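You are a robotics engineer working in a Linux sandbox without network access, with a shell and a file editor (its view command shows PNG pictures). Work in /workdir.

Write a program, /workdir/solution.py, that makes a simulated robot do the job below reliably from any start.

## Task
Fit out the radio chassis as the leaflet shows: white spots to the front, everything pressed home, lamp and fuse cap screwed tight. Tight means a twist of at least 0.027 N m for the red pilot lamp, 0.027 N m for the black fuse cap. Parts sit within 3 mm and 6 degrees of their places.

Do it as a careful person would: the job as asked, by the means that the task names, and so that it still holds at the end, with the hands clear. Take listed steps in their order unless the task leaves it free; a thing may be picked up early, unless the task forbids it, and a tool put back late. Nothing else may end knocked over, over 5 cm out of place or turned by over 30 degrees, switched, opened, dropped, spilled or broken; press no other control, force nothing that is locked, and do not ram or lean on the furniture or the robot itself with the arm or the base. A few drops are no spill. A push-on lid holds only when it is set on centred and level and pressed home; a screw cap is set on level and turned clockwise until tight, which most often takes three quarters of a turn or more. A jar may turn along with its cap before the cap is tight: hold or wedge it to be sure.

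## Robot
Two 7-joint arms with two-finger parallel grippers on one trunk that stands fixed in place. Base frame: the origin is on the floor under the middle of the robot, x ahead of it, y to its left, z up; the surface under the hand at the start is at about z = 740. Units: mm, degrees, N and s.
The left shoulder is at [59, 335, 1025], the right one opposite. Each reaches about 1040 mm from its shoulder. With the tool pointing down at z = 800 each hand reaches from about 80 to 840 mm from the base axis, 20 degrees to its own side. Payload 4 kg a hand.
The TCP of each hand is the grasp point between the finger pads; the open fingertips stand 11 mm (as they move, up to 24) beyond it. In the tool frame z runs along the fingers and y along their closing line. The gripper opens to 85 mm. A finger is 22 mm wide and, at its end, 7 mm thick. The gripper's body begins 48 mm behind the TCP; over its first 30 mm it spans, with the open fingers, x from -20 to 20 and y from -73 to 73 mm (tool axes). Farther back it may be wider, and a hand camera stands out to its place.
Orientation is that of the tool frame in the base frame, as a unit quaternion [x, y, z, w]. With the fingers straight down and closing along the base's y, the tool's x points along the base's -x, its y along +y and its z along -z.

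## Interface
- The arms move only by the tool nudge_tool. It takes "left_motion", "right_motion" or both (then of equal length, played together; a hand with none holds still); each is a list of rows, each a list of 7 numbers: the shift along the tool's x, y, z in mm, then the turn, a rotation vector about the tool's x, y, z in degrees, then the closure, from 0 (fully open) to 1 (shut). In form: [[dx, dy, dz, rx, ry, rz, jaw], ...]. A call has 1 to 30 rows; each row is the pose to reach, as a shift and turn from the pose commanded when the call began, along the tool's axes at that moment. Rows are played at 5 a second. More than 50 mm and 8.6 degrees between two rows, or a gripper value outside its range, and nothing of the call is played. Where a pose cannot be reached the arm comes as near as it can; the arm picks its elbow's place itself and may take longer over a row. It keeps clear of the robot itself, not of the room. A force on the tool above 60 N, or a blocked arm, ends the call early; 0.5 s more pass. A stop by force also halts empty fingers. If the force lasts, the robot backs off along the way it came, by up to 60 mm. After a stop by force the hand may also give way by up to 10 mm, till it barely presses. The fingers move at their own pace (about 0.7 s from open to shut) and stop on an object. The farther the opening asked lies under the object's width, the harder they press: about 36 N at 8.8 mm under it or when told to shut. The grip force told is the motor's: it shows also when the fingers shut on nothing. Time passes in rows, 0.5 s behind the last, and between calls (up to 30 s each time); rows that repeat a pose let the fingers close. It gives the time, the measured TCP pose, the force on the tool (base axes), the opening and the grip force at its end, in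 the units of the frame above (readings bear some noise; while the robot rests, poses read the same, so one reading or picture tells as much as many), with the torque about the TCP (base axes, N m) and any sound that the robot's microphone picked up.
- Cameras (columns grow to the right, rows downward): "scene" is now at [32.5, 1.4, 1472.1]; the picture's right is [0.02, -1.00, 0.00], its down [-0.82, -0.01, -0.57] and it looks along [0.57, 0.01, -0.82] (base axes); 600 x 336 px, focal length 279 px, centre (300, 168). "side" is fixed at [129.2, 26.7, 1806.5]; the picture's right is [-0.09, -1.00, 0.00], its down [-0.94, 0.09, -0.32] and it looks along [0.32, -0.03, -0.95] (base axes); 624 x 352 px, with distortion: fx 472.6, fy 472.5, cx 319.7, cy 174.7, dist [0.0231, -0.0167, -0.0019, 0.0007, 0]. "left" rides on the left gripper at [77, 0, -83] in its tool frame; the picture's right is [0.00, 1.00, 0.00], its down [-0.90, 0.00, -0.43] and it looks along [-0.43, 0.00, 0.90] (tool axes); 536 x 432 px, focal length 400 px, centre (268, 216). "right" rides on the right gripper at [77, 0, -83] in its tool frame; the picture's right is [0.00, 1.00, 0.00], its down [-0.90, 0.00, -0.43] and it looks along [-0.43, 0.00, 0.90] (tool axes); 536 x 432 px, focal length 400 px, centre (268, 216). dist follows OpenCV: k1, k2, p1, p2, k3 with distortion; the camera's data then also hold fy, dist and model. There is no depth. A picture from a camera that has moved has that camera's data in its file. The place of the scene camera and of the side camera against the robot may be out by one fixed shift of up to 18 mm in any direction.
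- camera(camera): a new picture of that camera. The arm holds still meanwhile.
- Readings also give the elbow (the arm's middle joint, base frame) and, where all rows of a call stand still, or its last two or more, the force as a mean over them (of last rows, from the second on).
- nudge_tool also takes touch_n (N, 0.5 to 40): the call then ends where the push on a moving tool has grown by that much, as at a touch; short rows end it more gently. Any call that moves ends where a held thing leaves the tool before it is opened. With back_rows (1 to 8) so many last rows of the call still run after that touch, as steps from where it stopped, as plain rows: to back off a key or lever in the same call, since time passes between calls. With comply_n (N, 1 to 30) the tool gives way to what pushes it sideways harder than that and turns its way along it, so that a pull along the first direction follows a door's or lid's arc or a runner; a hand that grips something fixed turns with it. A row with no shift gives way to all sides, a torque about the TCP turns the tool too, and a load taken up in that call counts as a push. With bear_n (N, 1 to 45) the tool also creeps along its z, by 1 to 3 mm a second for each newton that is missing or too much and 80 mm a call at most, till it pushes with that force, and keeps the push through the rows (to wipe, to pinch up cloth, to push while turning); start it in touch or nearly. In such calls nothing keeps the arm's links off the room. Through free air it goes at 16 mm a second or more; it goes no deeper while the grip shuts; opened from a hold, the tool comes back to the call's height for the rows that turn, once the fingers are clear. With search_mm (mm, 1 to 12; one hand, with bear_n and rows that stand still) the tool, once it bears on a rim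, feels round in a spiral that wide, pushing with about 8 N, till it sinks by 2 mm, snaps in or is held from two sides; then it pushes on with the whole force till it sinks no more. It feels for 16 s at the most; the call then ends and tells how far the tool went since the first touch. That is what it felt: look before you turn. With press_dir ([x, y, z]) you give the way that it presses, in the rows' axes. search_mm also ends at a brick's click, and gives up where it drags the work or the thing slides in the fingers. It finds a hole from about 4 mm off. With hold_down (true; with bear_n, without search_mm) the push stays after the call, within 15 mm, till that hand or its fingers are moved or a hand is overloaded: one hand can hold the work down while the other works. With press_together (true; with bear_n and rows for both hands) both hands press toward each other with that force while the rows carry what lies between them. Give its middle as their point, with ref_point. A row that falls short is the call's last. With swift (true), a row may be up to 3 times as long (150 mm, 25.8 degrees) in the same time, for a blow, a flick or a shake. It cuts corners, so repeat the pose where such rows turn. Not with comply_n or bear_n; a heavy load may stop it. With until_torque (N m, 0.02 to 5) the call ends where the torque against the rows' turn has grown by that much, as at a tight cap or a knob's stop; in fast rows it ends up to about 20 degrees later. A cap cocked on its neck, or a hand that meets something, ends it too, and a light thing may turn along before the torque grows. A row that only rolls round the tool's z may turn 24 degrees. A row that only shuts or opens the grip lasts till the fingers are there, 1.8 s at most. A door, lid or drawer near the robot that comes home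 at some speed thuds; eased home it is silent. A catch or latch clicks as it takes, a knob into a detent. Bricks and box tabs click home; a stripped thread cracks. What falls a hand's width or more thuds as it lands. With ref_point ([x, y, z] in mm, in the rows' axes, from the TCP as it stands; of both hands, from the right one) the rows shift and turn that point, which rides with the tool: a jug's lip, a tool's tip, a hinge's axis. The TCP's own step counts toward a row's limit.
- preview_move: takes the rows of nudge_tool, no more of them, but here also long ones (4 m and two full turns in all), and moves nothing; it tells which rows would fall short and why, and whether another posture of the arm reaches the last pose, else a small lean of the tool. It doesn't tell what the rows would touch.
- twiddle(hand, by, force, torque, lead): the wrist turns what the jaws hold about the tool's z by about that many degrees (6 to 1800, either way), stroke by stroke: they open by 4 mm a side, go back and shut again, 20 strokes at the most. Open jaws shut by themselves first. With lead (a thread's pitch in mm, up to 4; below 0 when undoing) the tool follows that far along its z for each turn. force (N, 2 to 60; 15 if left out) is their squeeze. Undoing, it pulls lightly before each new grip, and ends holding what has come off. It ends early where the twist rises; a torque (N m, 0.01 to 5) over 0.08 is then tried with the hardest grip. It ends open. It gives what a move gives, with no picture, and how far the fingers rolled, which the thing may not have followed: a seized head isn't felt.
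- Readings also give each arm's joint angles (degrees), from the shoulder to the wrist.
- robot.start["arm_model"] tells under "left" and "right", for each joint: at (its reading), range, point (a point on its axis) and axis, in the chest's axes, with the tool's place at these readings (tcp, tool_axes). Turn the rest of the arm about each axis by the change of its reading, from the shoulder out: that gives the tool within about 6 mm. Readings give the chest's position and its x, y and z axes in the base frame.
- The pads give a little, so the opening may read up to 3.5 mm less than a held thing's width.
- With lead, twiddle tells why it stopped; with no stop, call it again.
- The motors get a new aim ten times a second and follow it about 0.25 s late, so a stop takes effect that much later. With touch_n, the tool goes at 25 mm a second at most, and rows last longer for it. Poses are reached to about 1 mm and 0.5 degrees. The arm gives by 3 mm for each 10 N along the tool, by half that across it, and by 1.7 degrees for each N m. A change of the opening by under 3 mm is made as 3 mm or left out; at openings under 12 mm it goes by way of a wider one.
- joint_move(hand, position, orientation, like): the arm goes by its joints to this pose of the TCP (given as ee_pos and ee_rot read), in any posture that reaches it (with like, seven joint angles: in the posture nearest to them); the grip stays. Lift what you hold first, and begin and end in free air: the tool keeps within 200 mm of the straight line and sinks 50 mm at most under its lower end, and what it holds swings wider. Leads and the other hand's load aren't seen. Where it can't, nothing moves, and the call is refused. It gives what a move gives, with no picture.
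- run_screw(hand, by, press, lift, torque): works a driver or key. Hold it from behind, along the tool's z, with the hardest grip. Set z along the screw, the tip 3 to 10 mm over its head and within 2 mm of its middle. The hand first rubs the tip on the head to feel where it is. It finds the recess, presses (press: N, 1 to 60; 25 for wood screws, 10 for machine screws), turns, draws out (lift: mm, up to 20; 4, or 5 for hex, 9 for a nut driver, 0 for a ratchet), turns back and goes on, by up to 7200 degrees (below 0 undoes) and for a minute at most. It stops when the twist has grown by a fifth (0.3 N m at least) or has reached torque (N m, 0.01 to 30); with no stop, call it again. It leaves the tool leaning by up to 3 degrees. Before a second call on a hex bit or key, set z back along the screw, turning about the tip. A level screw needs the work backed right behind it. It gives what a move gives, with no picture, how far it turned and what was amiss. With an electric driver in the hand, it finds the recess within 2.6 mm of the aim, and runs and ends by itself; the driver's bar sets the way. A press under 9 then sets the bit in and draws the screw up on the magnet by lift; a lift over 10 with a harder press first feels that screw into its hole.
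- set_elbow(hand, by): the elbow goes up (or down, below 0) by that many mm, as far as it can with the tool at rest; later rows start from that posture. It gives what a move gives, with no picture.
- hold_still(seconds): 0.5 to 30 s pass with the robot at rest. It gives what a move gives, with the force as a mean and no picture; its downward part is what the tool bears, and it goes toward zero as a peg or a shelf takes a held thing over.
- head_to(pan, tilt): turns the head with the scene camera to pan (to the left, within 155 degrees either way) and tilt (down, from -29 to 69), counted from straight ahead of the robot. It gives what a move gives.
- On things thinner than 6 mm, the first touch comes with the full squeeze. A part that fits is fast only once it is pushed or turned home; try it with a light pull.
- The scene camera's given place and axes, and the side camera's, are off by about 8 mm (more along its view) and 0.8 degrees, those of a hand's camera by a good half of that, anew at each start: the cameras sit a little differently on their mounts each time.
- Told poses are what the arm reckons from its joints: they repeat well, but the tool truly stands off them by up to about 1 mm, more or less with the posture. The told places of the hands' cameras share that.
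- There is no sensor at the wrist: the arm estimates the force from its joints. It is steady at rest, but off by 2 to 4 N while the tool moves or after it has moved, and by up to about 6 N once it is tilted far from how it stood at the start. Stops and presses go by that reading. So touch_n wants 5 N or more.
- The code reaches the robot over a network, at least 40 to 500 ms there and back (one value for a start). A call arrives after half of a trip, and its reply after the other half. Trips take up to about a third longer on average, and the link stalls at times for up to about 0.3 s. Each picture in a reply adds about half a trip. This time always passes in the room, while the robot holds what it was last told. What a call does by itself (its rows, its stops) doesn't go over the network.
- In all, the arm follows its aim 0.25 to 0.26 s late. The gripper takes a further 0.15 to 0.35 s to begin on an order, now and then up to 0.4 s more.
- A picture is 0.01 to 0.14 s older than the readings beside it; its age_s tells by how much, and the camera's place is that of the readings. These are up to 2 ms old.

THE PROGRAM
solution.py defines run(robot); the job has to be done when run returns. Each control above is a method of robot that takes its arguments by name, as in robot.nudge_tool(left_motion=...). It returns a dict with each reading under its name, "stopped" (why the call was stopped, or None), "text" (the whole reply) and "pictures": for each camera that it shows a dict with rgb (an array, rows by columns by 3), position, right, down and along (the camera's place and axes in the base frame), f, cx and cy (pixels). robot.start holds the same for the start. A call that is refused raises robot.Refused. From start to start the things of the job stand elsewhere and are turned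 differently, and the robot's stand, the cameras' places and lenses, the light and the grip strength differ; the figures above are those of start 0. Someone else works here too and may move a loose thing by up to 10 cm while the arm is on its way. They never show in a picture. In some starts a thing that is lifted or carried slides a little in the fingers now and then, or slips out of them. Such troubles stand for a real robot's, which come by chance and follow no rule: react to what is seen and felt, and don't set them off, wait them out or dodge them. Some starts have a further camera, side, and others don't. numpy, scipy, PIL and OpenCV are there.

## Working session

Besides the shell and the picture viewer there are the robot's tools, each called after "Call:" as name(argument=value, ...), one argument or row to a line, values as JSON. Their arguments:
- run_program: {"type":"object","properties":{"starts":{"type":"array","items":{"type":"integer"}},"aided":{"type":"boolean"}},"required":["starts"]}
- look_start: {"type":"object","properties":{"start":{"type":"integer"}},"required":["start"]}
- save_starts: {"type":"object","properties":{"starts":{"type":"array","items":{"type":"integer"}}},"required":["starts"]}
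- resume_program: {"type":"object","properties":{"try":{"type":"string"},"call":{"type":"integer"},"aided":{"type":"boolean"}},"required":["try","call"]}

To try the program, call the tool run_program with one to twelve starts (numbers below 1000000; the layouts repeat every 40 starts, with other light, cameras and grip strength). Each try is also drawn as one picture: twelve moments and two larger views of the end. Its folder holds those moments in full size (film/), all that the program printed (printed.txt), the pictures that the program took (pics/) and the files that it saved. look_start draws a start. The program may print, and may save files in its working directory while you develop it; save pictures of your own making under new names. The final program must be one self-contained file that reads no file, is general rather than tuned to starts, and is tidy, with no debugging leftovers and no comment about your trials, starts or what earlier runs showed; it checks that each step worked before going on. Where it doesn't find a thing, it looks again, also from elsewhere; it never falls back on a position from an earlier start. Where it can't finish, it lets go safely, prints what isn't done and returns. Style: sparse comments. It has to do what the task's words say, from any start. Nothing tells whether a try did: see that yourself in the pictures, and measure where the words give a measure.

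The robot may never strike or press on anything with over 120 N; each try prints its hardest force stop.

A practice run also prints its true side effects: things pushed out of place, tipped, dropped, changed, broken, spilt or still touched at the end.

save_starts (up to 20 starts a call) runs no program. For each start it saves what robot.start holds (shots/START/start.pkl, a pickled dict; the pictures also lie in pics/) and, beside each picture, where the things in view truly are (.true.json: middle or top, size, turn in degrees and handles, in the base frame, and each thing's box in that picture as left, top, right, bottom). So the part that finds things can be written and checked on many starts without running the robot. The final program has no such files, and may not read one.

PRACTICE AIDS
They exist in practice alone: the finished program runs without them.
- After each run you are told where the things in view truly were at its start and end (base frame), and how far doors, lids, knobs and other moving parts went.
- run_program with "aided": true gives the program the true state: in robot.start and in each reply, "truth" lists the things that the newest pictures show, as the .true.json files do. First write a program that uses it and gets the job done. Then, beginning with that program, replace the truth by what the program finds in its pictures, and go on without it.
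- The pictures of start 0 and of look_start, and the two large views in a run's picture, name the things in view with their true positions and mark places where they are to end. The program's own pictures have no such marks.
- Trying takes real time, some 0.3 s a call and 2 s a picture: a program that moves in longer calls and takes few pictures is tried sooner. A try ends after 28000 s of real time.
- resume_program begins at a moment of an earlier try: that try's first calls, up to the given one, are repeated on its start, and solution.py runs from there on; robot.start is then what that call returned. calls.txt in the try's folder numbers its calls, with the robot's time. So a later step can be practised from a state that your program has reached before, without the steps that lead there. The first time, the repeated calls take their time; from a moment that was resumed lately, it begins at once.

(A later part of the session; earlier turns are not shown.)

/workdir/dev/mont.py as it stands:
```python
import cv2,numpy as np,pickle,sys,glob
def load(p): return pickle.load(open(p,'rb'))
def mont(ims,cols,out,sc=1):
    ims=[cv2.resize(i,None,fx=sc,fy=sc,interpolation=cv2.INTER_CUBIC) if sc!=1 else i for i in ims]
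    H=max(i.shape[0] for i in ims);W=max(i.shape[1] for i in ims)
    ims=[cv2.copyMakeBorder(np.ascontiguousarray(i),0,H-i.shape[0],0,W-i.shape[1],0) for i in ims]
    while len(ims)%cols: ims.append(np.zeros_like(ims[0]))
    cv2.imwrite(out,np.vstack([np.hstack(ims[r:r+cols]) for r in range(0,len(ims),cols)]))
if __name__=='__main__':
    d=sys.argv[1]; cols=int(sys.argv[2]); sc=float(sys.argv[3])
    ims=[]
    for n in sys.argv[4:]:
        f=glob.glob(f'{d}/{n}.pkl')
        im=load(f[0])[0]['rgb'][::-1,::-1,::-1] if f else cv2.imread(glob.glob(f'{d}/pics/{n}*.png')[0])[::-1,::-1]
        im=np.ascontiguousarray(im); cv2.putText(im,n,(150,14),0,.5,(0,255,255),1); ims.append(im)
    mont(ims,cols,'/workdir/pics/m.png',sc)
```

```bash
cd /workdir && cat src/h_fit.py; cat dev/log.py
```

```text
# ---------------------------------------------------------------- doing the job

class Fitter(Scout):
    TIGHT = 0.06

    def __init__(self, robot):
        super().__init__(robot)
        self.planner = Planner(self.bench, self.arms)
        self.way_back = None

    def work(self):
        self.survey()
        for _ in range(3):
            for step in self.bench.steps:
                for part in step * 3:
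                    self.fit(part)
                if not all(part.fitted for part in step):
                    raise Trouble("a step of the leaflet could not be finished")
            if self.inspect():
                return

    def fit(self, part):
        troubles = 0
        for _ in range(9):
            if part.fitted or troubles >= 3:
                return
            try:
                self.advance(part)
            except Trouble as trouble:
                print(f"{part.name}: {trouble}")
                troubles += 1 if part.pose is not None else 3
                self.recover()

    def advance(self, part):
        """Makes one move that brings the part nearer to being home."""
        if not part.sure:
            self.search(part)
        if not part.spot_known and lean(part.pose) < 11:
            self.look_for_spot(part)
        move = self.planner.plan(part) or self.planner.make_room(part)
        if move is None:
            part.sure = False
            raise Trouble("there is no way to take it")
        arm = move.arm
        self.use(arm)
        if not self.reach_for(move):
            return
        if move.purpose == "drag":
            return self.drag(move)
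        self.take(move)
        if move.purpose != "fit":
            return self.set_down(move)
        arm.sounds = ""
        if not self.bench.in_socket(part):
            self.insert(move)
        if part.kind == "screw":
            self.screw(move)
        else:
            self.press_home(move)
        part.pose, part.fitted = self.bench.seat(part, part.home), True

    def recover(self):
        """Leaves the hand empty and in free air."""
        arm = self.active
        if arm is None:
            return
        if arm.load:
            arm.load.sure = False
            try:
                if not self.bench.in_socket(arm.load):
                    self.set_down(self.way_back)
            except Trouble:
                if arm.load:
                    with suppress(Trouble):
                        arm.line(shift(z=TABLE - arm.aim[2, 3]) @ arm.aim, touch_n=8)
        self.let_go(arm, max(arm.opening + 10, 20))

    def let_go(self, arm, opening):
        arm.load = None
        arm.ease()
        arm.set_opening(opening)
        if self.bench.hand_room(arm.aim, opening) < 20:
            arm.line(shift(*way_out(arm.aim) * HOVER) @ arm.aim, 20)

    def reach_for(self, move):
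        """Brings the fingers round the part; False if a last look calls for another plan."""
        arm, part = move.arm, move.part
        expected = part.pose
        tool = expected @ move.grasp
        above = shift(*way_out(tool) * HOVER)
        self.planner.failed.append(tool)
        self.travel(arm, above @ tool, move.opening)
        if not self.bench.in_socket(part):
            self.confirm(part, self.picture(arm))
        grip = to_world(move.grasp, 12 * UP)
        drift = to_world(part.pose, grip) - to_world(expected, grip)
        turn = Rotation.from_matrix((part.pose @ inverse(expected))[:3, :3]).as_rotvec(degrees=True)
        if np.linalg.norm(drift) > 6 or np.linalg.norm(turn) > 10:
            self.planner.failed.pop()
            return False
        pivot = shift(*to_world(expected, grip))
        tool = shift(*drift) @ pivot @ rz(turn[2]) @ inverse(pivot) @ tool
        arm.line(above @ tool)
        arm.line(tool, touch_n=9)
        if not arm.is_at(tool):
            self.bench.doubt(part.centre)
            raise Trouble("the hand was stopped on its way down")
        self.planner.failed.pop()
        return True

    def drag(self, move):
        arm, part = move.arm, move.part
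        arm.line(move.target @ move.grasp, touch_n=14)
        part.pose, part.sure = arm.pose @ inverse(move.grasp), False
        self.let_go(arm, move.opening)

    def take(self, move):
        arm, part = move.arm, move.part
        arm.set_opening(0)
        if abs(arm.opening - move.width) > 4.5:
            part.sure = False
            raise Trouble("the fingers did not close on it")
        held = inverse(arm.pose) @ part.pose
        middle = part.shape.height / 2 if abs(held[1, 2]) > 0.9 else to_world(move.grasp, 12 * UP)[2]
        arm.load, arm.grasp = part, inverse(shift(y=-to_world(held, middle * UP)[1]) @ held)
        self.way_back = move._replace(purpose="stand", target=part.pose)
        if not self.bench.in_socket(part):
            arm.line(shift(z=35) @ arm.aim, 12)

    def line_up(self, arm, target, height, board=None):
        """Brings the held part over a target, looks at both and returns the tool pose that puts it there."""
        self.travel(arm, shift(z=height) @ target @ arm.grasp)
        for _ in range(3):
            view, before = self.picture(arm), target @ arm.grasp
            self.check_load(arm, view)
            if board:
                target = self.check_board(arm, board, view) @ target
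            tool = target @ arm.grasp
            if np.linalg.norm((tool - before)[:3] * [40, 40, 40, 1]) < 7:
                break
            self.travel(arm, shift(z=height) @ tool)
        arm.line(shift(z=height) @ tool)
        return tool

    def set_down(self, move):
        arm, part, bench = move.arm, move.part, self.bench
        in_hole = part.shape.stem and lean(move.target) < 10 and move.target[2, 3] < bench.ground(move.target[:3, 3]) - 5
        board = bench.rack if in_hole and part.kind == "plug" else None
        tool = self.line_up(arm, move.target, 30, board)
        arm.line(shift(z=-6) @ tool, 3, touch_n=8)
        if in_hole and arm.pose[2, 3] > tool[2, 3] + 5:
            arm.feel_round(4, 9)
        if arm.pose[2, 3] > tool[2, 3] + 6:
            self.planner.failed.append(tool)
            arm.line(shift(z=25) @ arm.aim)
            bench.doubt(part.centre)
            raise Trouble("it did not go all the way down")
        part.pose = move.target
        self.let_go(arm, move.opening)

    def insert(self, move):
        """Enters the held part into its socket."""
        arm, part, bench = move.arm, move.part, self.bench
        yaw = bearing((inverse(bench.chassis.pose) @ move.target)[:, 0])
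        enough = 2.2 if part.kind == "plug" else 0.35 * (part.entry - part.home)
        height = 58 if part.shape is CAN else 18

        def depth():
            return bench.chassis.top + part.entry - part.pose[2, 3]

        for twist in (0, 4, -4):
            tool = self.line_up(arm, bench.seat(part, part.entry) @ rz(yaw + twist), height, bench.chassis)
            if not arm.line(shift(z=4) @ tool, touch_n=9):
                arm.trim(shift(z=4) @ tool)
                arm.push(part.entry - part.home + 10, 13)
            if -4 < depth() < enough:
                arm.feel_round(3, 15)
            if depth() > enough:
                return
            arm.line(shift(z=height + depth()) @ arm.aim)
        raise Trouble("it did not enter its socket")

    def press_home(self, move):
        arm, part = move.arm, move.part
        if part.kind == "plug" and "snap" not in arm.sounds:
            arm.push(part.pose[2, 3] - self.bench.seat(part, part.home)[2, 3] + 18, 40)
        self.let_go(arm, move.opening)
        if "snap" in arm.sounds:
            return
        top = self.bench.seat(part, part.home + part.shape.height)[:3, 3]
        edge = np.array([-np.clip(arm.aim[2, 0] * 120, -11, 11), 0, tip_length(0)])
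        tool = shift(*top - to_world(arm.aim, edge)) @ arm.aim
        arm.line(shift(z=25) @ tool)
        arm.set_opening(0)
        felt = arm.line(shift(z=-7) @ tool, 3, touch_n=8)
        touched = arm.aim
        for depth in (14, 22, 28, 34) if felt else ():
            if arm.line(shift(z=-depth) @ touched, 2) or "snap" in arm.sounds or arm.force[2] > 50:
                break
        arm.line(shift(z=30) @ tool)
        if "snap" not in arm.sounds and abs(touched[2, 3] - tool[2, 3]) > 1.5:
            part.sure = False
            raise Trouble("it did not snap home")

    def screw(self, move):
        arm, part = move.arm, move.part
        upright, stops = lean(arm.aim) > 176, 0
        for _ in range(6 if upright else 30):
            rolled, tight = self.twiddle(arm) if upright else self.stroke(move)
            stops = (stops * (rolled < 25) + 1) * tight
            if stops == 2:
                break
        self.let_go(arm, move.opening)
        if stops < 2:
            raise Trouble("it did not screw tight")

    def twiddle(self, arm):
        """Turns what is between the fingers; returns how far, and whether it got tight."""
        arm.load = None
        stopped = arm.call("twiddle", hand=arm.side, by=1200, force=15, torque=self.TIGHT, lead=1.5)
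        arm.aim, arm.jaw = arm.pose, 1 - min(arm.opening / 85, 1)
        return arm.reply.get("fingers rolled", 0), "torque" in str(stopped)

    def stroke(self, move):
        """As twiddle, for a leaning tool: one swing of the hand about the upright screw."""
        arm = move.arm
        axis = shift(*self.bench.seat(move.part, 0)[:3, 3])

        def swing(step):
            poses = (axis @ rz(step * i) @ inverse(axis) @ arm.aim for i in range(1, 21))
            return list(itertools.takewhile(
                lambda pose: arm.posture(pose) is not None and abs(arm.posture(pose)[6]) < 150
                and self.bench.hand_room(pose, move.opening, [move.part]) > 1, poses))

        arm.load = None
        arm.set_opening(move.opening)
        arm.play(swing(5))
        arm.set_opening(move.width - 4)
        start = tilt_and_spin(arm.pose)[2]
        stopped = arm.play(swing(-5), until_torque=2 * self.TIGHT)
        return wrap(start - tilt_and_spin(arm.pose)[2]), "torque" in str(stopped)

    def withdraw(self):
        with suppress(Trouble):
            self.recover()
        for arm in self.arms:
            with suppress(Trouble):
                self.park(arm)


def run(robot):
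    fitter = Fitter(robot)
    try:
        fitter.work()
    except Trouble as trouble:
        print(f"Stopping: {trouble}.")
    fitter.withdraw()
    undone = [part.name for part in fitter.bench.parts if not part.fitted]
    print("Not done: " + ", ".join(undone) + "." if undone else "All parts are fitted.")


# ---- dev hook: logging
import pickle as _pk, time as _tm
_LOG = {"pics": 0, "t0": _tm.time(), "n": 0, "arms": {}}
np.set_printoptions(suppress=True, linewidth=250)
def _note(*text):
    with open("log.txt", "a") as f: print(*text, file=f)
class _Spy:
    def __init__(self, robot):
        self._r = robot; self.start = robot.start; self.Refused = robot.Refused
    def __getattr__(self, tool):
        def go(**kw):
            _LOG["n"] += 1
            try:
                r = getattr(self._r, tool)(**kw)
            except self._r.Refused as e:
                _note(f"#{_LOG['n']} REFUSED {tool} {e}"); raise
            if tool == "camera":
                cam = kw["camera"]; arm = _LOG["arms"].get(cam); b = _LOG.get("bench")
                pic = dict(r["pictures"][cam]); pic["rgb"] = cv2.imencode(".png", np.asarray(pic["rgb"]))[1]
                rec = dict(pic=pic, cam=cam, truth=r.get("truth"), call=_LOG["n"], state={getattr(t, "name", "leaflet"): t.pose for t in b.solids()} if b else {},
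                           fitted=[p.name for p in b.parts if p.fitted] if b else [])
                if arm: rec.update(pose=arm.pose, opening=arm.opening, mount=arm.mount_error, gain=arm.gain, load=arm.load and arm.load.name, grasp=arm.grasp)
                _pk.dump(rec, open(f"p{_LOG['pics']:03d}.pkl", "wb"))
                _note(f"#{_LOG['n']} PIC{_LOG['pics']} {cam}"); _LOG["pics"] += 1
                if r.get("truth"): _LOG["truth"] = r["truth"]
                return r
            side = kw.get("hand") or ("left" if "left_motion" in kw else "right")
            if side + "_ee_pos" not in r:
                _note(f"#{_LOG['n']} {tool} {r.get('text')}"); return r
            opts = {k: v for k, v in kw.items() if not k.endswith("_motion") and k not in ("like", "position", "orientation", "hand", "press_dir", "ref_point")}
            pose = shift(*r[side + "_ee_pos"]); pose[:3, :3] = Rotation.from_quat(r[side + "_ee_rot"]).as_matrix()
            f = lambda v, d=0: ",".join(f"{x:.{d}f}" for x in v)
            _LOG["clock"] = r["clock"]
            _note(f"#{_LOG['n']} t={r['clock']:.0f} {side[0]} {tool[:5]}{len(kw.get(side + '_motion', []))} {opts or ''} p={f(pose[:3,3],1)} a={f(tilt_and_spin(pose))} w={r[side+'_grip_width']:.1f} F={f(r[side+'_force'])} q={f(r[side+'_joint angles'])} {r.get('heard') or ''} {str(r['stopped'] or '').replace('the force on the tool changed by as much as w', 'TOUCH|').split('|')[0][:150]} {[v for k, v in r.items() if 'since the first' in k or k == 'fingers rolled'] or ''}")
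            return r
        return go
_ainit, _binit = Arm.__init__, Bench.__init__
def _a(self, robot, side):
    _ainit(self, robot, side); _LOG["arms"][side] = self
def _b(self):
    _binit(self); _LOG["bench"] = self
Arm.__init__, Bench.__init__ = _a, _b
_NM = {'black fuse cap':'fuse cap','red pilot lamp':'pilot lamp','tuning knob':'tuning knob','small radio knob':'volume knob','black crystal holder':'crystal','orange capacitor':'capacitor','green plug-in coil':'green coil','yellow plug-in coil':'yellow coil','blue plug-in coil':'blue coil','screening can':'can over the green coil','red radio valve':'red valve','gold radio valve':'gold valve','grey radio valve':'grey valve','clear radio valve':'clear valve'}
def _err(part, pose):
    if pose is None or "truth" not in _LOG: return ""
    P = {p.name: p for p in _LOG["bench"].parts}; c = to_world(pose, UP * part.shape.height / 2)
    tt = [x for x in _LOG["truth"] if x["name"] in _NM and P[_NM[x["name"]]].shape is part.shape]
    if not tt: return "T?"
    x = min(tt, key=lambda x: np.linalg.norm(c - x["centre"]))
    return f"err={(c - x['centre']).round(1)} tilt={lean(pose):.0f}/{x['tilt']} yaw={bearing(pose[:3, 0]):.0f}/{x.get('yaw')}"
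def _hook(cls, name, after):
    if not hasattr(cls, name): return
    inner = getattr(cls, name)
    def outer(*a, **k):
        t = _tm.process_time(); r = inner(*a, **k)
        text = after(r, *a, **k)
        if text: _note("   ", name, text, f"({_tm.process_time() - t:.1f}s)")
        return r
    setattr(cls, name, outer)
_hook(Bench, "recognise", lambda r, b, part, views, *a, **k: f"{part.name} n={len(views)} merit={r[1]:.2f} " + (f"at={r[0][:3,3].round()} lean={lean(r[0]):.0f} " if r[0] is not None else "") + _err(part, r[0]))
def _move(m):
    if not m: return "NONE"
    a, b = m.part.pose @ m.grasp, m.target @ m.grasp
    return f"{m.part.name} {m.purpose.upper()} {m.arm.side} cost={m.cost:.0f} w={m.width:.0f}/{m.opening:.0f} tips={to_world(m.grasp, UP * tip_length(m.width)).round()} from {a[:3,3].round()}{tilt_and_spin(a).round()} to {b[:3,3].round()}{tilt_and_spin(b).round()}"
_hook(Planner, "plan", lambda r, *a: _move(r))
_hook(Planner, "make_room", lambda r, *a: _move(r))
_hook(Bench, "is_gone", lambda r, b, part, v: r and part.name)
def _bench(r, s):
    b = s.bench; _pk.dump(dict(poses=[t.pose for t in (*b.boards, b.leaflet, *b.parts)], table=b.table), open("bench.pkl", "wb"))
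_hook(Scout, "survey", _bench)
_cl = Scout.check_load
def _check_load(s, arm, view):
    before = arm.load.pose; r = _cl(s, arm, view); p = arm.load
    d = (p.pose - before)[:3, 3] @ arm.pose[:3, :3]; t = Rotation.from_matrix((p.pose @ inverse(before))[:3, :3]).as_rotvec(degrees=True) @ arm.pose[:3, :3]
    _note("    load", p.name, "foot moved", d.round(1), "turned", t.round(1), _err(p, p.pose)); return r
Scout.check_load = _check_load
_rb, _fs = refine_board, find_spot
def refine_board(board, pose, *a):
    r = _rb(board, pose, *a); d = inverse(pose) @ r[0]
    _note("    board", board.name, d[:2, 3].round(1), round(bearing(d[:, 0]), 2), f"support={r[1]:.2f} n={r[2]}"); return r
def find_spot(part, *a):
    r = _fs(part, *a); _note("    spot", part.name, r if r is None else round(r, 1)); return r
_print = print
def print(*a, **k):
    if "file" not in k: _note("!!", *a)
    _print(*a, **k)
_cal = calibrate_camera
def calibrate_camera(*a):
    r = _cal(*a); _note("    calibrate", r[0].round(2), r[1][:2, 3].round(1), round(bearing(r[1][:3, 0]), 2), round(r[2], 2)); return r
_run = run
def run(robot):
    try:
        _run(_Spy(robot))
    finally:
        print("real", round(_tm.time() - _LOG["t0"]), "cpu", round(_tm.process_time()), "pics", _LOG["pics"])
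```

```bash
cd /workdir; ls; ls dev; ls runs 2>/dev/null | tail -20
```

```text
__pycache__
all_truth.txt
bak
dev
pics
runs
shots
solution.py
src
start0
tools_list.py
ba.py
base.py
boards.pkl
build.sh
cal0.pkl
collect.py
ed.py
geo.py
lg.sh
lib.py
log.py
meas.py
mk_spot.py
mock.py
mont.py
pp.sh
sol.py
spots.pkl
t_boards.py
t_cal.py
t_col.py
t_comp.py
t_find.py
t_leaf.py
t_load.py
t_load0.py
t_plan.py
t_spot.py
t_top.py
tmp.py
top.png
012_start67
012_start70
012_start73
012_start76
012_start79
013_start80
013_start81
013_start82
013_start83
013_start84
013_start85
013_start86
013_start87
013_start88
013_start89
013_start90
013_start91
014_start120
014_start122
014_start123
```

```bash
cd /workdir && cat dev/lib.py; cat dev/t_comp.py; cat dev/build.sh; cat dev/lg.sh
```

```text
import sys,pickle,glob,time,json,os
sys.path.insert(0,'/workdir/dev')
from sol import *
from mont import mont
np.set_printoptions(suppress=True,linewidth=220,precision=2)
def rec(run,i):
    d=glob.glob(f'/workdir/runs/{run}*')[0] if not os.path.isdir(run) else run
    r=pickle.load(open(f'{d}/p{i:03d}.pkl','rb')); r['pic']['rgb']=cv2.imdecode(r['pic']['rgb'],1); return r
def view(r,mount=None,gain=None):
    if r['cam'] in('scene','side'): return View(r['pic'])
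    return View(r['pic'],r['mount'] if mount is None else mount,r['gain'] if gain is None else gain,Blocks(finger_boxes(r['opening']),r['pose']))
def img(v,label='',pts=(),sc=1,raw=True):
    im=np.clip((v.raw if raw else v.rgb)[...,::-1],0,255).astype(np.uint8)
    im=cv2.resize(im,None,fx=sc,fy=sc,interpolation=cv2.INTER_CUBIC)
    for P,c in pts:
        for u in (v.project(P)+.5)*sc-.5:
            x,y=np.round(u).astype(int)
            if 0<=x<im.shape[1] and 0<=y<im.shape[0]: im[y,x]=c
    im=np.ascontiguousarray(im[::-1,::-1]) if v.fingers else im
    cv2.putText(im,str(label),(150,14),0,.5,(0,255,255),1); return im
if __name__=='__main__':
    mont([img(view(rec(sys.argv[1],int(i))),i) for i in sys.argv[4:]],int(sys.argv[2]),'/workdir/pics/m.png',float(sys.argv[3]))
NM={'black fuse cap':'fuse cap','red pilot lamp':'pilot lamp','tuning knob':'tuning knob','small radio knob':'volume knob','black crystal holder':'crystal','orange capacitor':'capacitor','green plug-in coil':'green coil','yellow plug-in coil':'yellow coil','blue plug-in coil':'blue coil','screening can':'can over the green coil','red radio valve':'red valve','gold radio valve':'gold valve','grey radio valve':'grey valve'}
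def survey(run):
    o=pickle.load(open('/workdir/dev/boards.pkl','rb'))[run]; b=Bench(); V={}
    for x,p in zip(b.boards,o['boards']): x.pose=p
    for side,ids in (('left',range(1,17)),('right',range(17,26))):
        vs=[view(rec(run,i),o[side]) for i in ids]; g=colour_gain(b.chassis,vs[:6])
        for i,v in zip(ids,vs): v.correct(o[side],g); V[i]=v
    sv=view(rec(run,0)); sv.correct(np.zeros(6),colour_gain(b.chassis,[sv])); b.leaflet.pose=find_leaflet([sv],b.chassis)
    return b,V,rec(run,0)['truth']
RUNS=sorted(glob.glob('runs/01[12]_*'))
def crop(v,p,half=45,out=240,label='',pts=()):
    p=np.array(p,float); u=v.project(p); k=out/2/(half*v.f/np.linalg.norm(p-v.eye))
    M=np.array([[-k,0,out/2+k*u[0]],[0,-k,out/2+k*u[1]]])
    im=np.clip(cv2.warpAffine(v.rgb[...,::-1]*1.25,M,(out,out),flags=cv2.INTER_CUBIC),0,255).astype(np.uint8)
    for P,c in pts:
        for q in v.project(P)@M[:,:2].T+M[:,2]:
            x,y=np.round(q).astype(int)
            if 0<=x<out and 0<=y<out: im[y,x]=c
    cv2.putText(im,str(label),(2,12),0,.4,(0,255,255),1); return im
def best_views(V,p,n,sol=()):
    p=np.array([p],float); c=[i for i,v in V.items() if v.sees(p+[[15,0,0],[-15,0,0],[0,15,0],[0,-15,0]]).all() and v.sees(p+[0,0,12],sol).all()]
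    return sorted(c,key=lambda i:np.linalg.norm(V[i].eye-p))[:n]
def scene(r):
    b=Bench(); b.table=cv2.convexHull(np.float32([[[200,-900]],[[1000,-900]],[[1000,900]],[[200,900]]]))
    for t in (*b.boards,b.leaflet,*b.parts):
        t.pose=r['state'].get(getattr(t,'name','leaflet'))
    for p in b.parts: p.sure=p.pose is not None; p.fitted=p.name in r['fitted']
    return b,{p.name:p for p in b.parts}
_P={p.name:p for p in Bench().parts}
def truth_of(r,p,pose):
    c=to_world(pose,UP*p.shape.height/2)
    tt=[x for x in r['truth'] or [] if x['name'] in NM and _P[NM[x['name']]].colour==p.colour and _P[NM[x['name']]].shape.height==p.shape.height]
    return min(tt,key=lambda x:np.linalg.norm(c-x['centre'])) if tt else None
def recs(*runs):
    for d in sorted(sum([glob.glob(f'/workdir/runs/{a}*') for a in runs],[])):
        for f in sorted(glob.glob(d+'/p[0-9]*.pkl')):
            r=pickle.load(open(f,'rb')); r['id']=d.split('/')[-1].replace('_start','.')+'.'+f[-7:-4]; r['dir']=d; r['i']=int(f[-7:-4]); yield r
def dec(r):
    if r['pic']['rgb'].ndim<3: r['pic']['rgb']=cv2.imdecode(r['pic']['rgb'],1)
    return view(r)
def edge_pts(shape,pose,v):
    return to_world(pose,shape.edges(to_local(pose,v.eye))[0])
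def first_loads(*runs):
    last=None
    for r in recs(*runs):
        if r.get('load') and r['load']!=last: yield r
        last=r.get('load')
from lib import *
import re
class R: start=pickle.load(open('/workdir/shots/0/start.pkl','rb'))
A={s[0]:Arm(R,s) for s in('left','right')}
def jac(arm,q):
    T=arm.forward(q); J=[]
    for d in np.eye(7):
        U=arm.forward(q+d*.01); J.append(np.r_[(U-T)[:3,3],Rotation.from_matrix(U[:3,:3]@T[:3,:3].T).as_rotvec()]/np.radians(.01))
    return np.array(J).T
if __name__=='__main__':
  D=[]
  g=lambda k,l:np.array(re.search(' '+k+r'=([-0-9.,]+)',l)[1].split(','),float)
  for f in glob.glob('/workdir/runs/014*/log.txt'):
    L=[l for l in open(f) if ' t=' in l and l[0]=='#']
    for i,l in enumerate(L):
        if "touch_n': 8" in l and 'w=0.0' in l and 'TOUCH' in l:
            for k,d in enumerate((14,22,28,34)):
                m=L[i+1+k]
                if g('F',m)[2]<12: break
                D.append((l.split()[2],g('q',m),g('p',l)-[0,0,d]-g('p',m),g('F',m)-g('F',l)))
  Js=[jac(A[s],q)[:3] for s,q,_,_ in D]
  def res(x): return np.concatenate([np.linalg.solve(J*np.exp(x[[0,0,0,1,2,2,2]])@J.T*1e-6+np.diag(np.exp(x[[3,3,4]])),-e)-F for J,(s,q,e,F) in zip(Js,D)])
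  s=least_squares(res,[0,0,0,-3,-3],loss='soft_l1'); print(np.exp(s.x),np.sqrt(np.mean(s.fun**2)))
  for d,r in list(zip(D,s.fun.reshape(-1,3)))[::3]: print(d[0],d[1],d[2],d[3],r)
#!/bin/bash
cd /workdir; cat src/*.py > dev/sol.py; cp dev/sol.py solution.py
for h in "$@"; do cat dev/$h.py >> solution.py; done
python3 -c "import runpy; runpy.run_path('solution.py')" && echo built
#!/bin/bash
# lg.sh RUN from to : log lines between calls
f=$(ls -d /workdir/runs/$1* | head -1)/log.txt
awk -v a=$2 -v b=$3 '/^#/{n=substr($1,2)+0} n>=a && n<=b' $f | sed -E "s/ q=[-0-9,]+ / /; s/'//g; s/stopped in row ([0-9]+) \((left|right) hand\):/r\1/; s/  +/ /g; s/ \([0-9.]+s\)//; s/nudge/n/; s/-0,/0,/g; s/\. / /g; s/\.\]/]/g" | cut -c1-200
```

```bash
cd /workdir && grep -E "^!!|plan " runs/014_start120/log.txt | cut -c1-150 | sed -E 's/  +/ /g'; python3 dev/t_comp.py | head -30
```

```text
 plan pilot lamp FIT right cost=9 w=16/28 tips=[ 0. 0. 13.] from [ 481. -315. 786.][ 0. 0. 144.] to [ 456. -100. 833.][ 0. -0. 164.] (0.1s)
 plan fuse cap FIT right cost=8 w=19/31 tips=[ 0. -0. 13.] from [ 479. -395. 786.][-0. -0. 27.] to [ 510. -183. 833.][-0. -0. 59.] (0.1s)
 plan tuning knob FIT right cost=17 w=37/49 tips=[-0. -0. 3.] from [ 400. -353. 785.][ 0. 0. -23.] to [459. 78. 824.][-0. -0. 29.] (0.1s)
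 plan volume knob FIT right cost=16 w=25/37 tips=[ 0. -0. 3.] from [ 402. -272. 786.][ 0. -0. 25.] to [458. 16. 825.][-0. -0. 59.] (0.1s)
 plan tone knob FIT right cost=16 w=25/37 tips=[ 0. -0. 3.] from [ 397. -433. 786.][-0. 0. 58.] to [457. -40. 825.][ 0. -0. 104.] (0.1s)
 plan capacitor FIT left cost=4 w=30/42 tips=[-0. 0. 38.] from [582. 255. 808.][ 0. -0. -91.] to [ 517. -133. 843.][ 0. -0. 179.] (0.0s)
 plan crystal FIT left cost=8 w=24/36 tips=[ 0. -0. 14.] from [519. 166. 786.][-1. -0. 89.] to [ 455. -163. 821.][-0. 0. -1.] (0.1s)
!! crystal: it is not where it was
 plan crystal FIT left cost=8 w=24/36 tips=[ 0. -0. 14.] from [519. 166. 786.][ 0. 0. -92.] to [ 455. -163. 821.][ 0. -0. 179.] (0.1s)
!! crystal: it is not where it was
 plan crystal FIT left cost=11 w=20/32 tips=[ 0. -0. 20.] from [519. 166. 792.][ 0. -0. -2.] to [ 455. -163. 827.][ 0. 0. -91.] (0.1s)
!! crystal: it did not snap home
 plan crystal FIT right cost=7 w=20/32 tips=[ 0. -0. 20.] from [ 457. -164. 827.][ 0. -0. -91.] to [ 457. -163. 827.][ 0. 0. -91.] (0.0s)
 plan blue coil LAY left cost=76 w=64/76 tips=[ 2. -10. 32.] from [351. 274. 762.][-1. 10. 3.] to [520. 193. 781.][ 2. 10. -10.] (1.7s)
 plan blue coil LAY left cost=77 w=64/76 tips=[-1. 10. 32.] from [351. 274. 762.][-1. 10. 3.] to [521. 193. 781.][ 2. 10. -10.] (1.8s)
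 plan blue coil STAND left cost=184 w=28/35 tips=[ 0. 3. 56.] from [525. 229. 790.][ -30. 5. -100.] to [400. 243. 814.][ 60. -3. -93.] (0.5s)
 plan blue coil STAND left cost=181 w=28/35 tips=[-1. 3. 56.] from [525. 229. 790.][ -29. 6. -101.] to [395. 244. 814.][ 56. -21. -111.] (0.5
 plan blue coil FIT left cost=13 w=28/40 tips=[-0. 0. 38.] from [401. 260. 808.][ 0. 0. -130.] to [526. -68. 843.][ 0. -0. 179.] (0.1s)
 plan blue coil FIT left cost=22 w=28/40 tips=[-0. -0. 38.] from [400. 259. 808.][ 0. -0. -179.] to [526. -68. 843.][ 0. 0. -166.] (0.1s)
 plan yellow coil LAY left cost=68 w=64/76 tips=[ 0. -10. 32.] from [635. 237. 762.][-0. -0. 9.] to [544. 205. 781.][-0. 0. 10.] (2.2s)
 plan yellow coil LAY left cost=60 w=64/76 tips=[-5. -9. 32.] from [636. 238. 762.][-0. -0. 10.] to [545. 206. 781.][-0. 0. 10.] (1.4s)
!! yellow coil: the hand was stopped on its way down
 plan yellow coil LAY left cost=73 w=64/76 tips=[-5. -9. 32.] from [635. 238. 761.][ 1. 0. -171.] to [545. 206. 781.][ -0. 0. -150.] (1.8s
 plan yellow coil LAY left cost=74 w=64/76 tips=[-10. -2. 32.] from [636. 237. 761.][ 1. 0. -170.] to [545. 206. 781.][ -0. 0. -150.] (1
 plan yellow coil STAND left cost=160 w=27/39 tips=[-5. -1. 45.] from [533. 227. 788.][-26. -15. -60.] to [397. 361. 803.][-56. -22. 111.] (0.3s)
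 plan yellow coil STAND left cost=159 w=28/40 tips=[ 3. 5. 45.] from [532. 227. 788.][-26. -15. -60.] to [400. 362. 803.][-59. -11. 100.] (0.3s)
 plan yellow coil FIT left cost=26 w=28/40 tips=[-0. 0. 32.] from [402. 347. 802.][ 0. -0. 130.] to [527. 4. 837.][ 0. -0. 179.] (0.4s)
 plan yellow coil FIT left cost=22 w=28/40 tips=[-0. 0. 32.] from [402. 351. 802.][-0. -0. -3.] to [527. 4. 837.][ 0. -0. 179.] (0.0s)
 plan green coil FIT left cost=11 w=28/40 tips=[-0. 0. 32.] from [462. 257. 802.][ 0. 0. -91.] to [528. 76. 837.][ 0. -0. 178.] (0.0s)
 plan can over the green coil FIT right cost=2 w=47/59 tips=[-0. 0. 30.] from [ 571. -358. 811.][ 0. 0. -143.] to [529. 76. 846.][ 0. 0.
 plan can over the yellow coil FIT right cost=1 w=47/59 tips=[-0. -0. 30.] from [ 573. -278. 811.][ -0. 0. -86.] to [526. 5. 846.][ -0. 0. -
 plan can over the blue coil FIT right cost=1 w=47/59 tips=[-0. -0. 30.] from [ 568. -438. 811.][ 0. 0. -67.] to [524. -67. 846.][ -0. 0. -31
 plan clear valve FIT left cost=11 w=40/52 tips=[-0. 0. 63.] from [464. 348. 831.][ 0. 0. -90.] to [ 590. -102. 867.][ 0. -0. 179.] (0.1s)
 plan grey valve STAND left cost=118 w=38/50 tips=[ 0. -8. 56.] from [691. 342. 762.][-59. -4. -87.] to [582. 253. 822.][ 28. 10. -70.] (0.3s)
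!! grey valve: it is not where it was
 plan grey valve STAND left cost=126 w=38/50 tips=[ 0. -7. 63.] from [697. 345. 768.][-44. -2. 92.] to [581. 247. 825.][45. 0. 90.] (0.6s)
!! grey valve: it is not where it was
 plan grey valve STAND left cost=135 w=38/50 tips=[ 0. -8. 64.] from [697. 343. 769.][-37. -2. -87.] to [405. 270. 824.][-49. 18. 70.] (0.6s)
 plan grey valve STAND left cost=133 w=38/50 tips=[ 1. 8. 64.] from [697. 344. 769.][-37. -2. -88.] to [406. 269. 824.][-46. 25. 62.] (0.6s)
 plan grey valve FIT left cost=26 w=38/50 tips=[-0. -0. 60.] from [401. 261. 829.][ 0. -0. 100.] to [592. -41. 864.][ 0. 0. -151.] (0.5s)
!! grey valve: it did not snap home
 plan gold valve STAND left cost=172 w=33/40 tips=[ 0. -5. 63.] from [579. 426. 772.][-5. 29. 10.] to [587. 269. 821.][ -56. 21. -110.] (0.4s)
 plan gold valve FIT left cost=17 w=33/45 tips=[-0. -0. 50.] from [582. 255. 819.][ 0. 0. -24.] to [594. 20. 854.][ 0. 0. -136.] (0.3s)
 plan red valve FIT left cost=12 w=33/45 tips=[-0. -0. 56.] from [523. 346. 825.][ -1. 0. -76.] to [595. 80. 860.][ 0. 0. -166.] (0.1s)
 plan grey valve FIT right cost=27 w=38/50 tips=[-0. 0. 60.] from [591. -43. 876.][ 0. -0. -119.] to [592. -42. 864.][ 0. -0. 149.] (0.5s)
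!! grey valve: it is not where it was
 plan grey valve FIT right cost=30 w=38/50 tips=[-0. -0. 54.] from [591. -41. 871.][ 0. -0. -44.] to [592. -42. 858.][ 0. 0. -136.] (0.5s)
!! grey valve: it is not where it was
 plan grey valve FIT right cost=53 w=38/50 tips=[-1. -1. 54.] from [592. -41. 871.][ -5. 5. -134.] to [593. -43. 858.][ 5. 5. 134.] (1.0s)
!! grey valve: it is not where it was
 plan grey valve FIT right cost=61 w=38/50 tips=[ 0. 2. 64.] from [590. -46. 880.][ 15. -4. -104.] to [588. -41. 867.][ -4. -14. 164.] (1.2s)
!! grey valve: it did not snap home
 plan grey valve FIT right cost=14 w=38/50 tips=[-0. 0. 60.] from [596. -40. 877.][ -0. 0. 149.] to [591. -41. 864.][ 0. -0. 149.] (0.3s)
!! grey valve: it is not where it was
 plan grey valve FIT right cost=32 w=38/50 tips=[-1. -1. 54.] from [599. -41. 869.][ 5. 9. 135.] to [592. -42. 858.][ 5. 5. 134.] (0.7s)
!! grey valve: it is not where it was
!! Stopping: a step of the leaflet could not be finished.
!! Not done: grey valve.
!! real 2853 cpu 83 pics 234
[1.13 0.73 0.   0.38 0.3 ] 3.0464744260227072
r [ 43.  46.  -5.  76.   5.  57. -20.] [  0.2  -0.3 -12.6] [-5. -3. 20.] [-0.05 -1.76 -0.59]
r [ 22.  40. -23.  94.  19.  50.  52.] [ -0.5   0.1 -12.5] [-4. -5. 23.] [-0.68  0.59 -0.11]
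l [ 46.  58. -14.  51.  14.  78.  33.] [ -0.9  -0.6 -27.5] [-8. 13. 39.] [-0.32 -1.06 -0.17]
r [  40.   50.   -2.   59.   -0.   70. -132.] [  0.   -0.2 -12.3] [-2. -2. 17.] [-2.33 -1.74 -0.36]
r [ 21.  40. -13.  81.   9.  60. -67.] [ -2.   -1.  -12.8] [-2.  1. 19.] [ 0.21 -2.33  0.59]
l [ 30.  52. -13.  49.  10.  77. 108.] [ -3.    2.6 -22. ] [ 0.  0. 24.] [-0.49  0.17  1.89]
r [  8.  49. -50.  74.  52.  69. 101.] [ -0.1  -2.1 -14.1] [-5. -2. 19.] [1.44 1.15 0.08]
r [  8.  49. -50.  75.  52.  68. 100.] [  0.1  -2.8 -33.9] [-11.  -7.  49.] [ 0.41  1.79 -2.11]
r [  3.  58.   6.  82. -48.  86. -30.] [  0.    0.4 -12.3] [-4. -4. 25.] [-0.32  0.19 -0.77]
l [ 27.  58. -17.  44.  13.  77.  49.] [ -5.1  -1.4 -21.6] [ 1.  5. 25.] [-1.28 -0.46  0.17]
l [ 28.  59. -18.  43.  16.  79.  47.] [ -1.    0.1 -13.9] [-3.  2. 16.] [-0.65  1.08  1.05]
l [ 28.  59. -18.  43.  16.  79.  46.] [ -3.   -0.3 -33.6] [-8.  7. 41.] [-0.12  0.78  0.15]
l [44. 42.  4. 78. -3. 60. 48.] [ -2.5  -0.7 -27.3] [-7.  8. 41.] [-0.29  1.16  1.23]
l [52. 37. 10. 89. -7. 55. 46.] [ -1.8   0.3 -21.6] [-5.  8. 37.] [-0.44 -1.21 -0.21]
r [  4.  47. -63.  98.  46.  66.  86.] [  0.3  -0.4 -12.1] [-2. -3. 26.] [-1.9  -1.3  -1.43]
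r [  6.  56. -59.  72.  49.  75. 105.] [ -0.6  -1.3 -13.1] [-4. -1. 18.] [ 1.22 -0.99  1.51]
l [ 18.  39. -34.  86.  24.  64.  61.] [ -1.7   2.4 -20.8] [-3.  3. 34.] [-0.51 -0.18  1.29]
l [ 29.  30. -19.  97.  11.  55.  11.] [-0.6  0.8 -8.9] [-1.  0. 16.] [-0.95  1.73  0.3 ]
r [ 30.  56. -41.  67.  36.  68. 104.] [ -0.1   0.  -26.8] [ -9. -11.  41.] [ 0.55 -0.62 -1.27]
r [  51.   44.   24.   84.  -19.   57. -118.] [  0.    0.1 -13.5] [-6. -5. 24.] [-0.26  0.77 -0.94]
l [  47.   47.   36.   74.  -28.   71. -154.] [ -1.5   0.6 -21.7] [-8.  5. 35.] [ 1.32 -2.24 -0.69]
r [  53.   56.   26.   49.  -22.   77. -114.] [ -1.5  -0.7 -13. ] [-2. -3. 15.] [0.34 1.09 0.94]
r [ 37.  45.  10.  70.  -8.  65. -47.] [ -0.6  -1.  -13. ] [-1. -4. 16.] [-3.08  2.22  2.62]
l [ 18.  46. -19.  68.  21.  66. 106.] [ -2.1  -0.3 -13.7] [ 0.  1. 16.] [-2.1   1.38  2.43]
```

```bash
cd /workdir && grep -n -A22 "plan blue coil FIT" runs/014_start120/log.txt | head -30 | sed -E "s/ q=[-0-9,]+ / /; s/'//g; s/  +/ /g" | cut -c1-170; echo; grep -n -A22 "plan gold valve FIT" runs/014_start123/log.txt | head -30 | sed -E "s/ q=[-0-9,]+ / /; s/'//g; s/  +/ /g" | cut -c1-170
```

```text
343: plan blue coil FIT left cost=13 w=28/40 tips=[-0. 0. 38.] from [401. 260. 808.][ 0. 0. -130.] to [526. -68. 843.][ 0. -0. 179.] (0.1s)
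344-#262 t=629 l nudge12 p=401.5,259.7,857.6 a=-0,-0,-130 w=40.3 F=-0,-0,0 
345-#263 PIC54 left
346- recognise blue coil n=1 merit=0.67 at=[400. 259. 746.] lean=0 err=[-0.6 -1.1 -0.1] tilt=0/0 yaw=-40/-99.0 (0.1s)
347- spot blue coil -63.6
348: plan blue coil FIT left cost=22 w=28/40 tips=[-0. -0. 38.] from [400. 259. 808.][ 0. -0. -179.] to [526. -68. 843.][ 0. 0. -166.] (0.1s)
349-#264 t=632 l nudge7 p=401.2,259.2,857.7 a=0,-0,-179 w=40.3 F=-2,-1,1 
350-#265 PIC55 left
351- recognise blue coil n=1 merit=0.68 at=[400. 260. 746.] lean=0 err=[-0.9 -0.5 -0.2] tilt=0/0 yaw=-104/-99.0 (0.2s)
352- spot blue coil 4.0
353-#266 t=633 l nudge1 p=399.6,259.0,857.0 a=0,-0,-174 w=40.3 F=-1,1,-1 
354-#267 t=635 l nudge2 {touch_n: 9} p=400.0,259.5,807.6 a=0,-0,-174 w=40.3 F=-3,1,-1 
355-#268 t=637 l nudge1 p=400.1,259.5,807.7 a=0,-0,-174 w=27.5 F=-2,1,0 
356-#269 t=638 l nudge3 p=399.8,259.3,842.6 a=0,-0,-174 w=27.5 F=-2,-0,-0 
357-#270 t=641 l nudge12 p=526.3,-68.3,874.1 a=-0,0,-166 w=27.5 F=-2,2,0 
358-#271 PIC56 left
359- spot blue coil -0.4
360- load blue coil foot moved [-0.5 0.1 0.3] turned [-0.2 -0.4 0.3] err=[ 0.3 -0.4 -1. ] tilt=0/1 yaw=-92/-91.0
361- board chassis [-0.3 0. ] -0.13 support=0.68 n=130
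362-#272 t=642 l nudge1 p=526.2,-68.1,874.1 a=-0,0,-166 w=27.5 F=-2,2,0 
363-#273 t=643 l nudge1 {touch_n: 9} p=526.1,-67.6,860.4 a=-0,0,-166 w=27.5 F=-1,0,-0 
364-#274 t=644 l nudge1 p=526.1,-67.5,860.7 a=-0,0,-166 w=27.5 F=-0,0,0 
365-#275 t=648 l nudge16 {touch_n: 13} p=525.4,-67.8,848.4 a=-0,0,-166 w=27.5 F=-1,0,2 stopped in row 15 (left hand): TOUCH 
366-#276 t=652 l nudge16 {touch_n: 40} p=525.3,-68.4,842.3 a=-0,0,-166 w=27.5 F=-8,6,26 snap 
367-#277 t=652 l nudge1 p=525.4,-68.4,842.4 a=-0,0,-166 w=27.5 F=-2,0,-0 
368-#278 t=653 l nudge1 p=525.3,-68.4,842.2 a=0,0,-166 w=40.0 F=-2,1,-1 
369-#279 t=655 l nudge3 p=525.6,-68.1,892.2 a=-0,0,-166 w=40.0 F=-1,1,-2 
370- plan yellow coil LAY left cost=68 w=64/76 tips=[ 0. -10. 32.] from [635. 237. 762.][-0. -0. 9.] to [544. 205. 781.][-0. 0. 10.] (2.2s)

952: plan gold valve FIT left cost=23 w=33/45 tips=[-0. -0. 50.] from [539. 417. 819.][ -0. -0. -159.] to [606. 79. 854.][ 0. 0. -141.] (0.1s)
953-#691 t=1581 l nudge21 p=519.8,419.6,906.3 a=0,-0,-3 w=45.2 F=-1,-0,-0 
954-#692 t=1586 l nudge20 p=539.1,417.2,869.0 a=0,-0,-159 w=45.2 F=0,-0,1 
955-#693 PIC130 left
956- recognise gold valve n=1 merit=0.57 at=[538. 417. 746.] lean=0 err=[ 1.4 -0.5 0.6] tilt=0/0 yaw=-99/-99.0 (0.2s)
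957- spot gold valve -1.4
958-#694 t=1588 l nudge1 p=538.5,416.9,869.8 a=-0,-0,-160 w=45.2 F=0,-0,1 
959-#695 t=1590 l nudge2 {touch_n: 9} p=538.6,417.3,819.3 a=-0,-0,-160 w=45.2 F=1,-2,1 
960-#696 t=1592 l nudge1 p=538.4,417.3,819.9 a=-0,-0,-160 w=32.4 F=1,-2,2 
961-#697 t=1593 l nudge3 p=538.4,416.8,854.7 a=-0,-0,-160 w=32.4 F=1,-0,1 
962-#698 t=1597 l nudge14 p=607.0,78.7,886.2 a=-0,-1,-141 w=32.4 F=0,-1,3 
963-#699 PIC131 left
964- spot gold valve 1.7
965- load gold valve foot moved [1.2 0.4 6.2] turned [-0.2 5.8 -1.8] err=[ 4. 3.2 -5.6] tilt=6/0 yaw=-79/-75.0
966- board chassis [-0.2 0. ] -0.21 support=0.85 n=148
967-#700 t=1599 l nudge3 p=601.0,74.1,891.3 a=4,-5,-143 w=32.4 F=1,-1,1 
968-#701 PIC132 left
969- spot gold valve 1.6
970- load gold valve foot moved [-1.3 -0.1 -0.6] turned [-0.1 -0.3 -1.6] err=[ 4.5 3.2 -5.2] tilt=0/6 yaw=-79/-77.0
971- board chassis [-0. -0.3] -0.04 support=0.88 n=147
972-#702 t=1601 l nudge1 p=599.9,74.3,890.1 a=3,-5,-145 w=32.4 F=1,-2,0 
973-#703 t=1603 l nudge1 {touch_n: 9} p=599.9,74.1,877.1 a=3,-5,-145 w=32.4 F=1,-0,1 
974-#704 t=1606 l nudge16 {touch_n: 13} p=600.8,74.9,866.0 a=4,-5,-145 w=32.4 F=0,1,2 stopped in row 15 (left hand): TOUCH 
```

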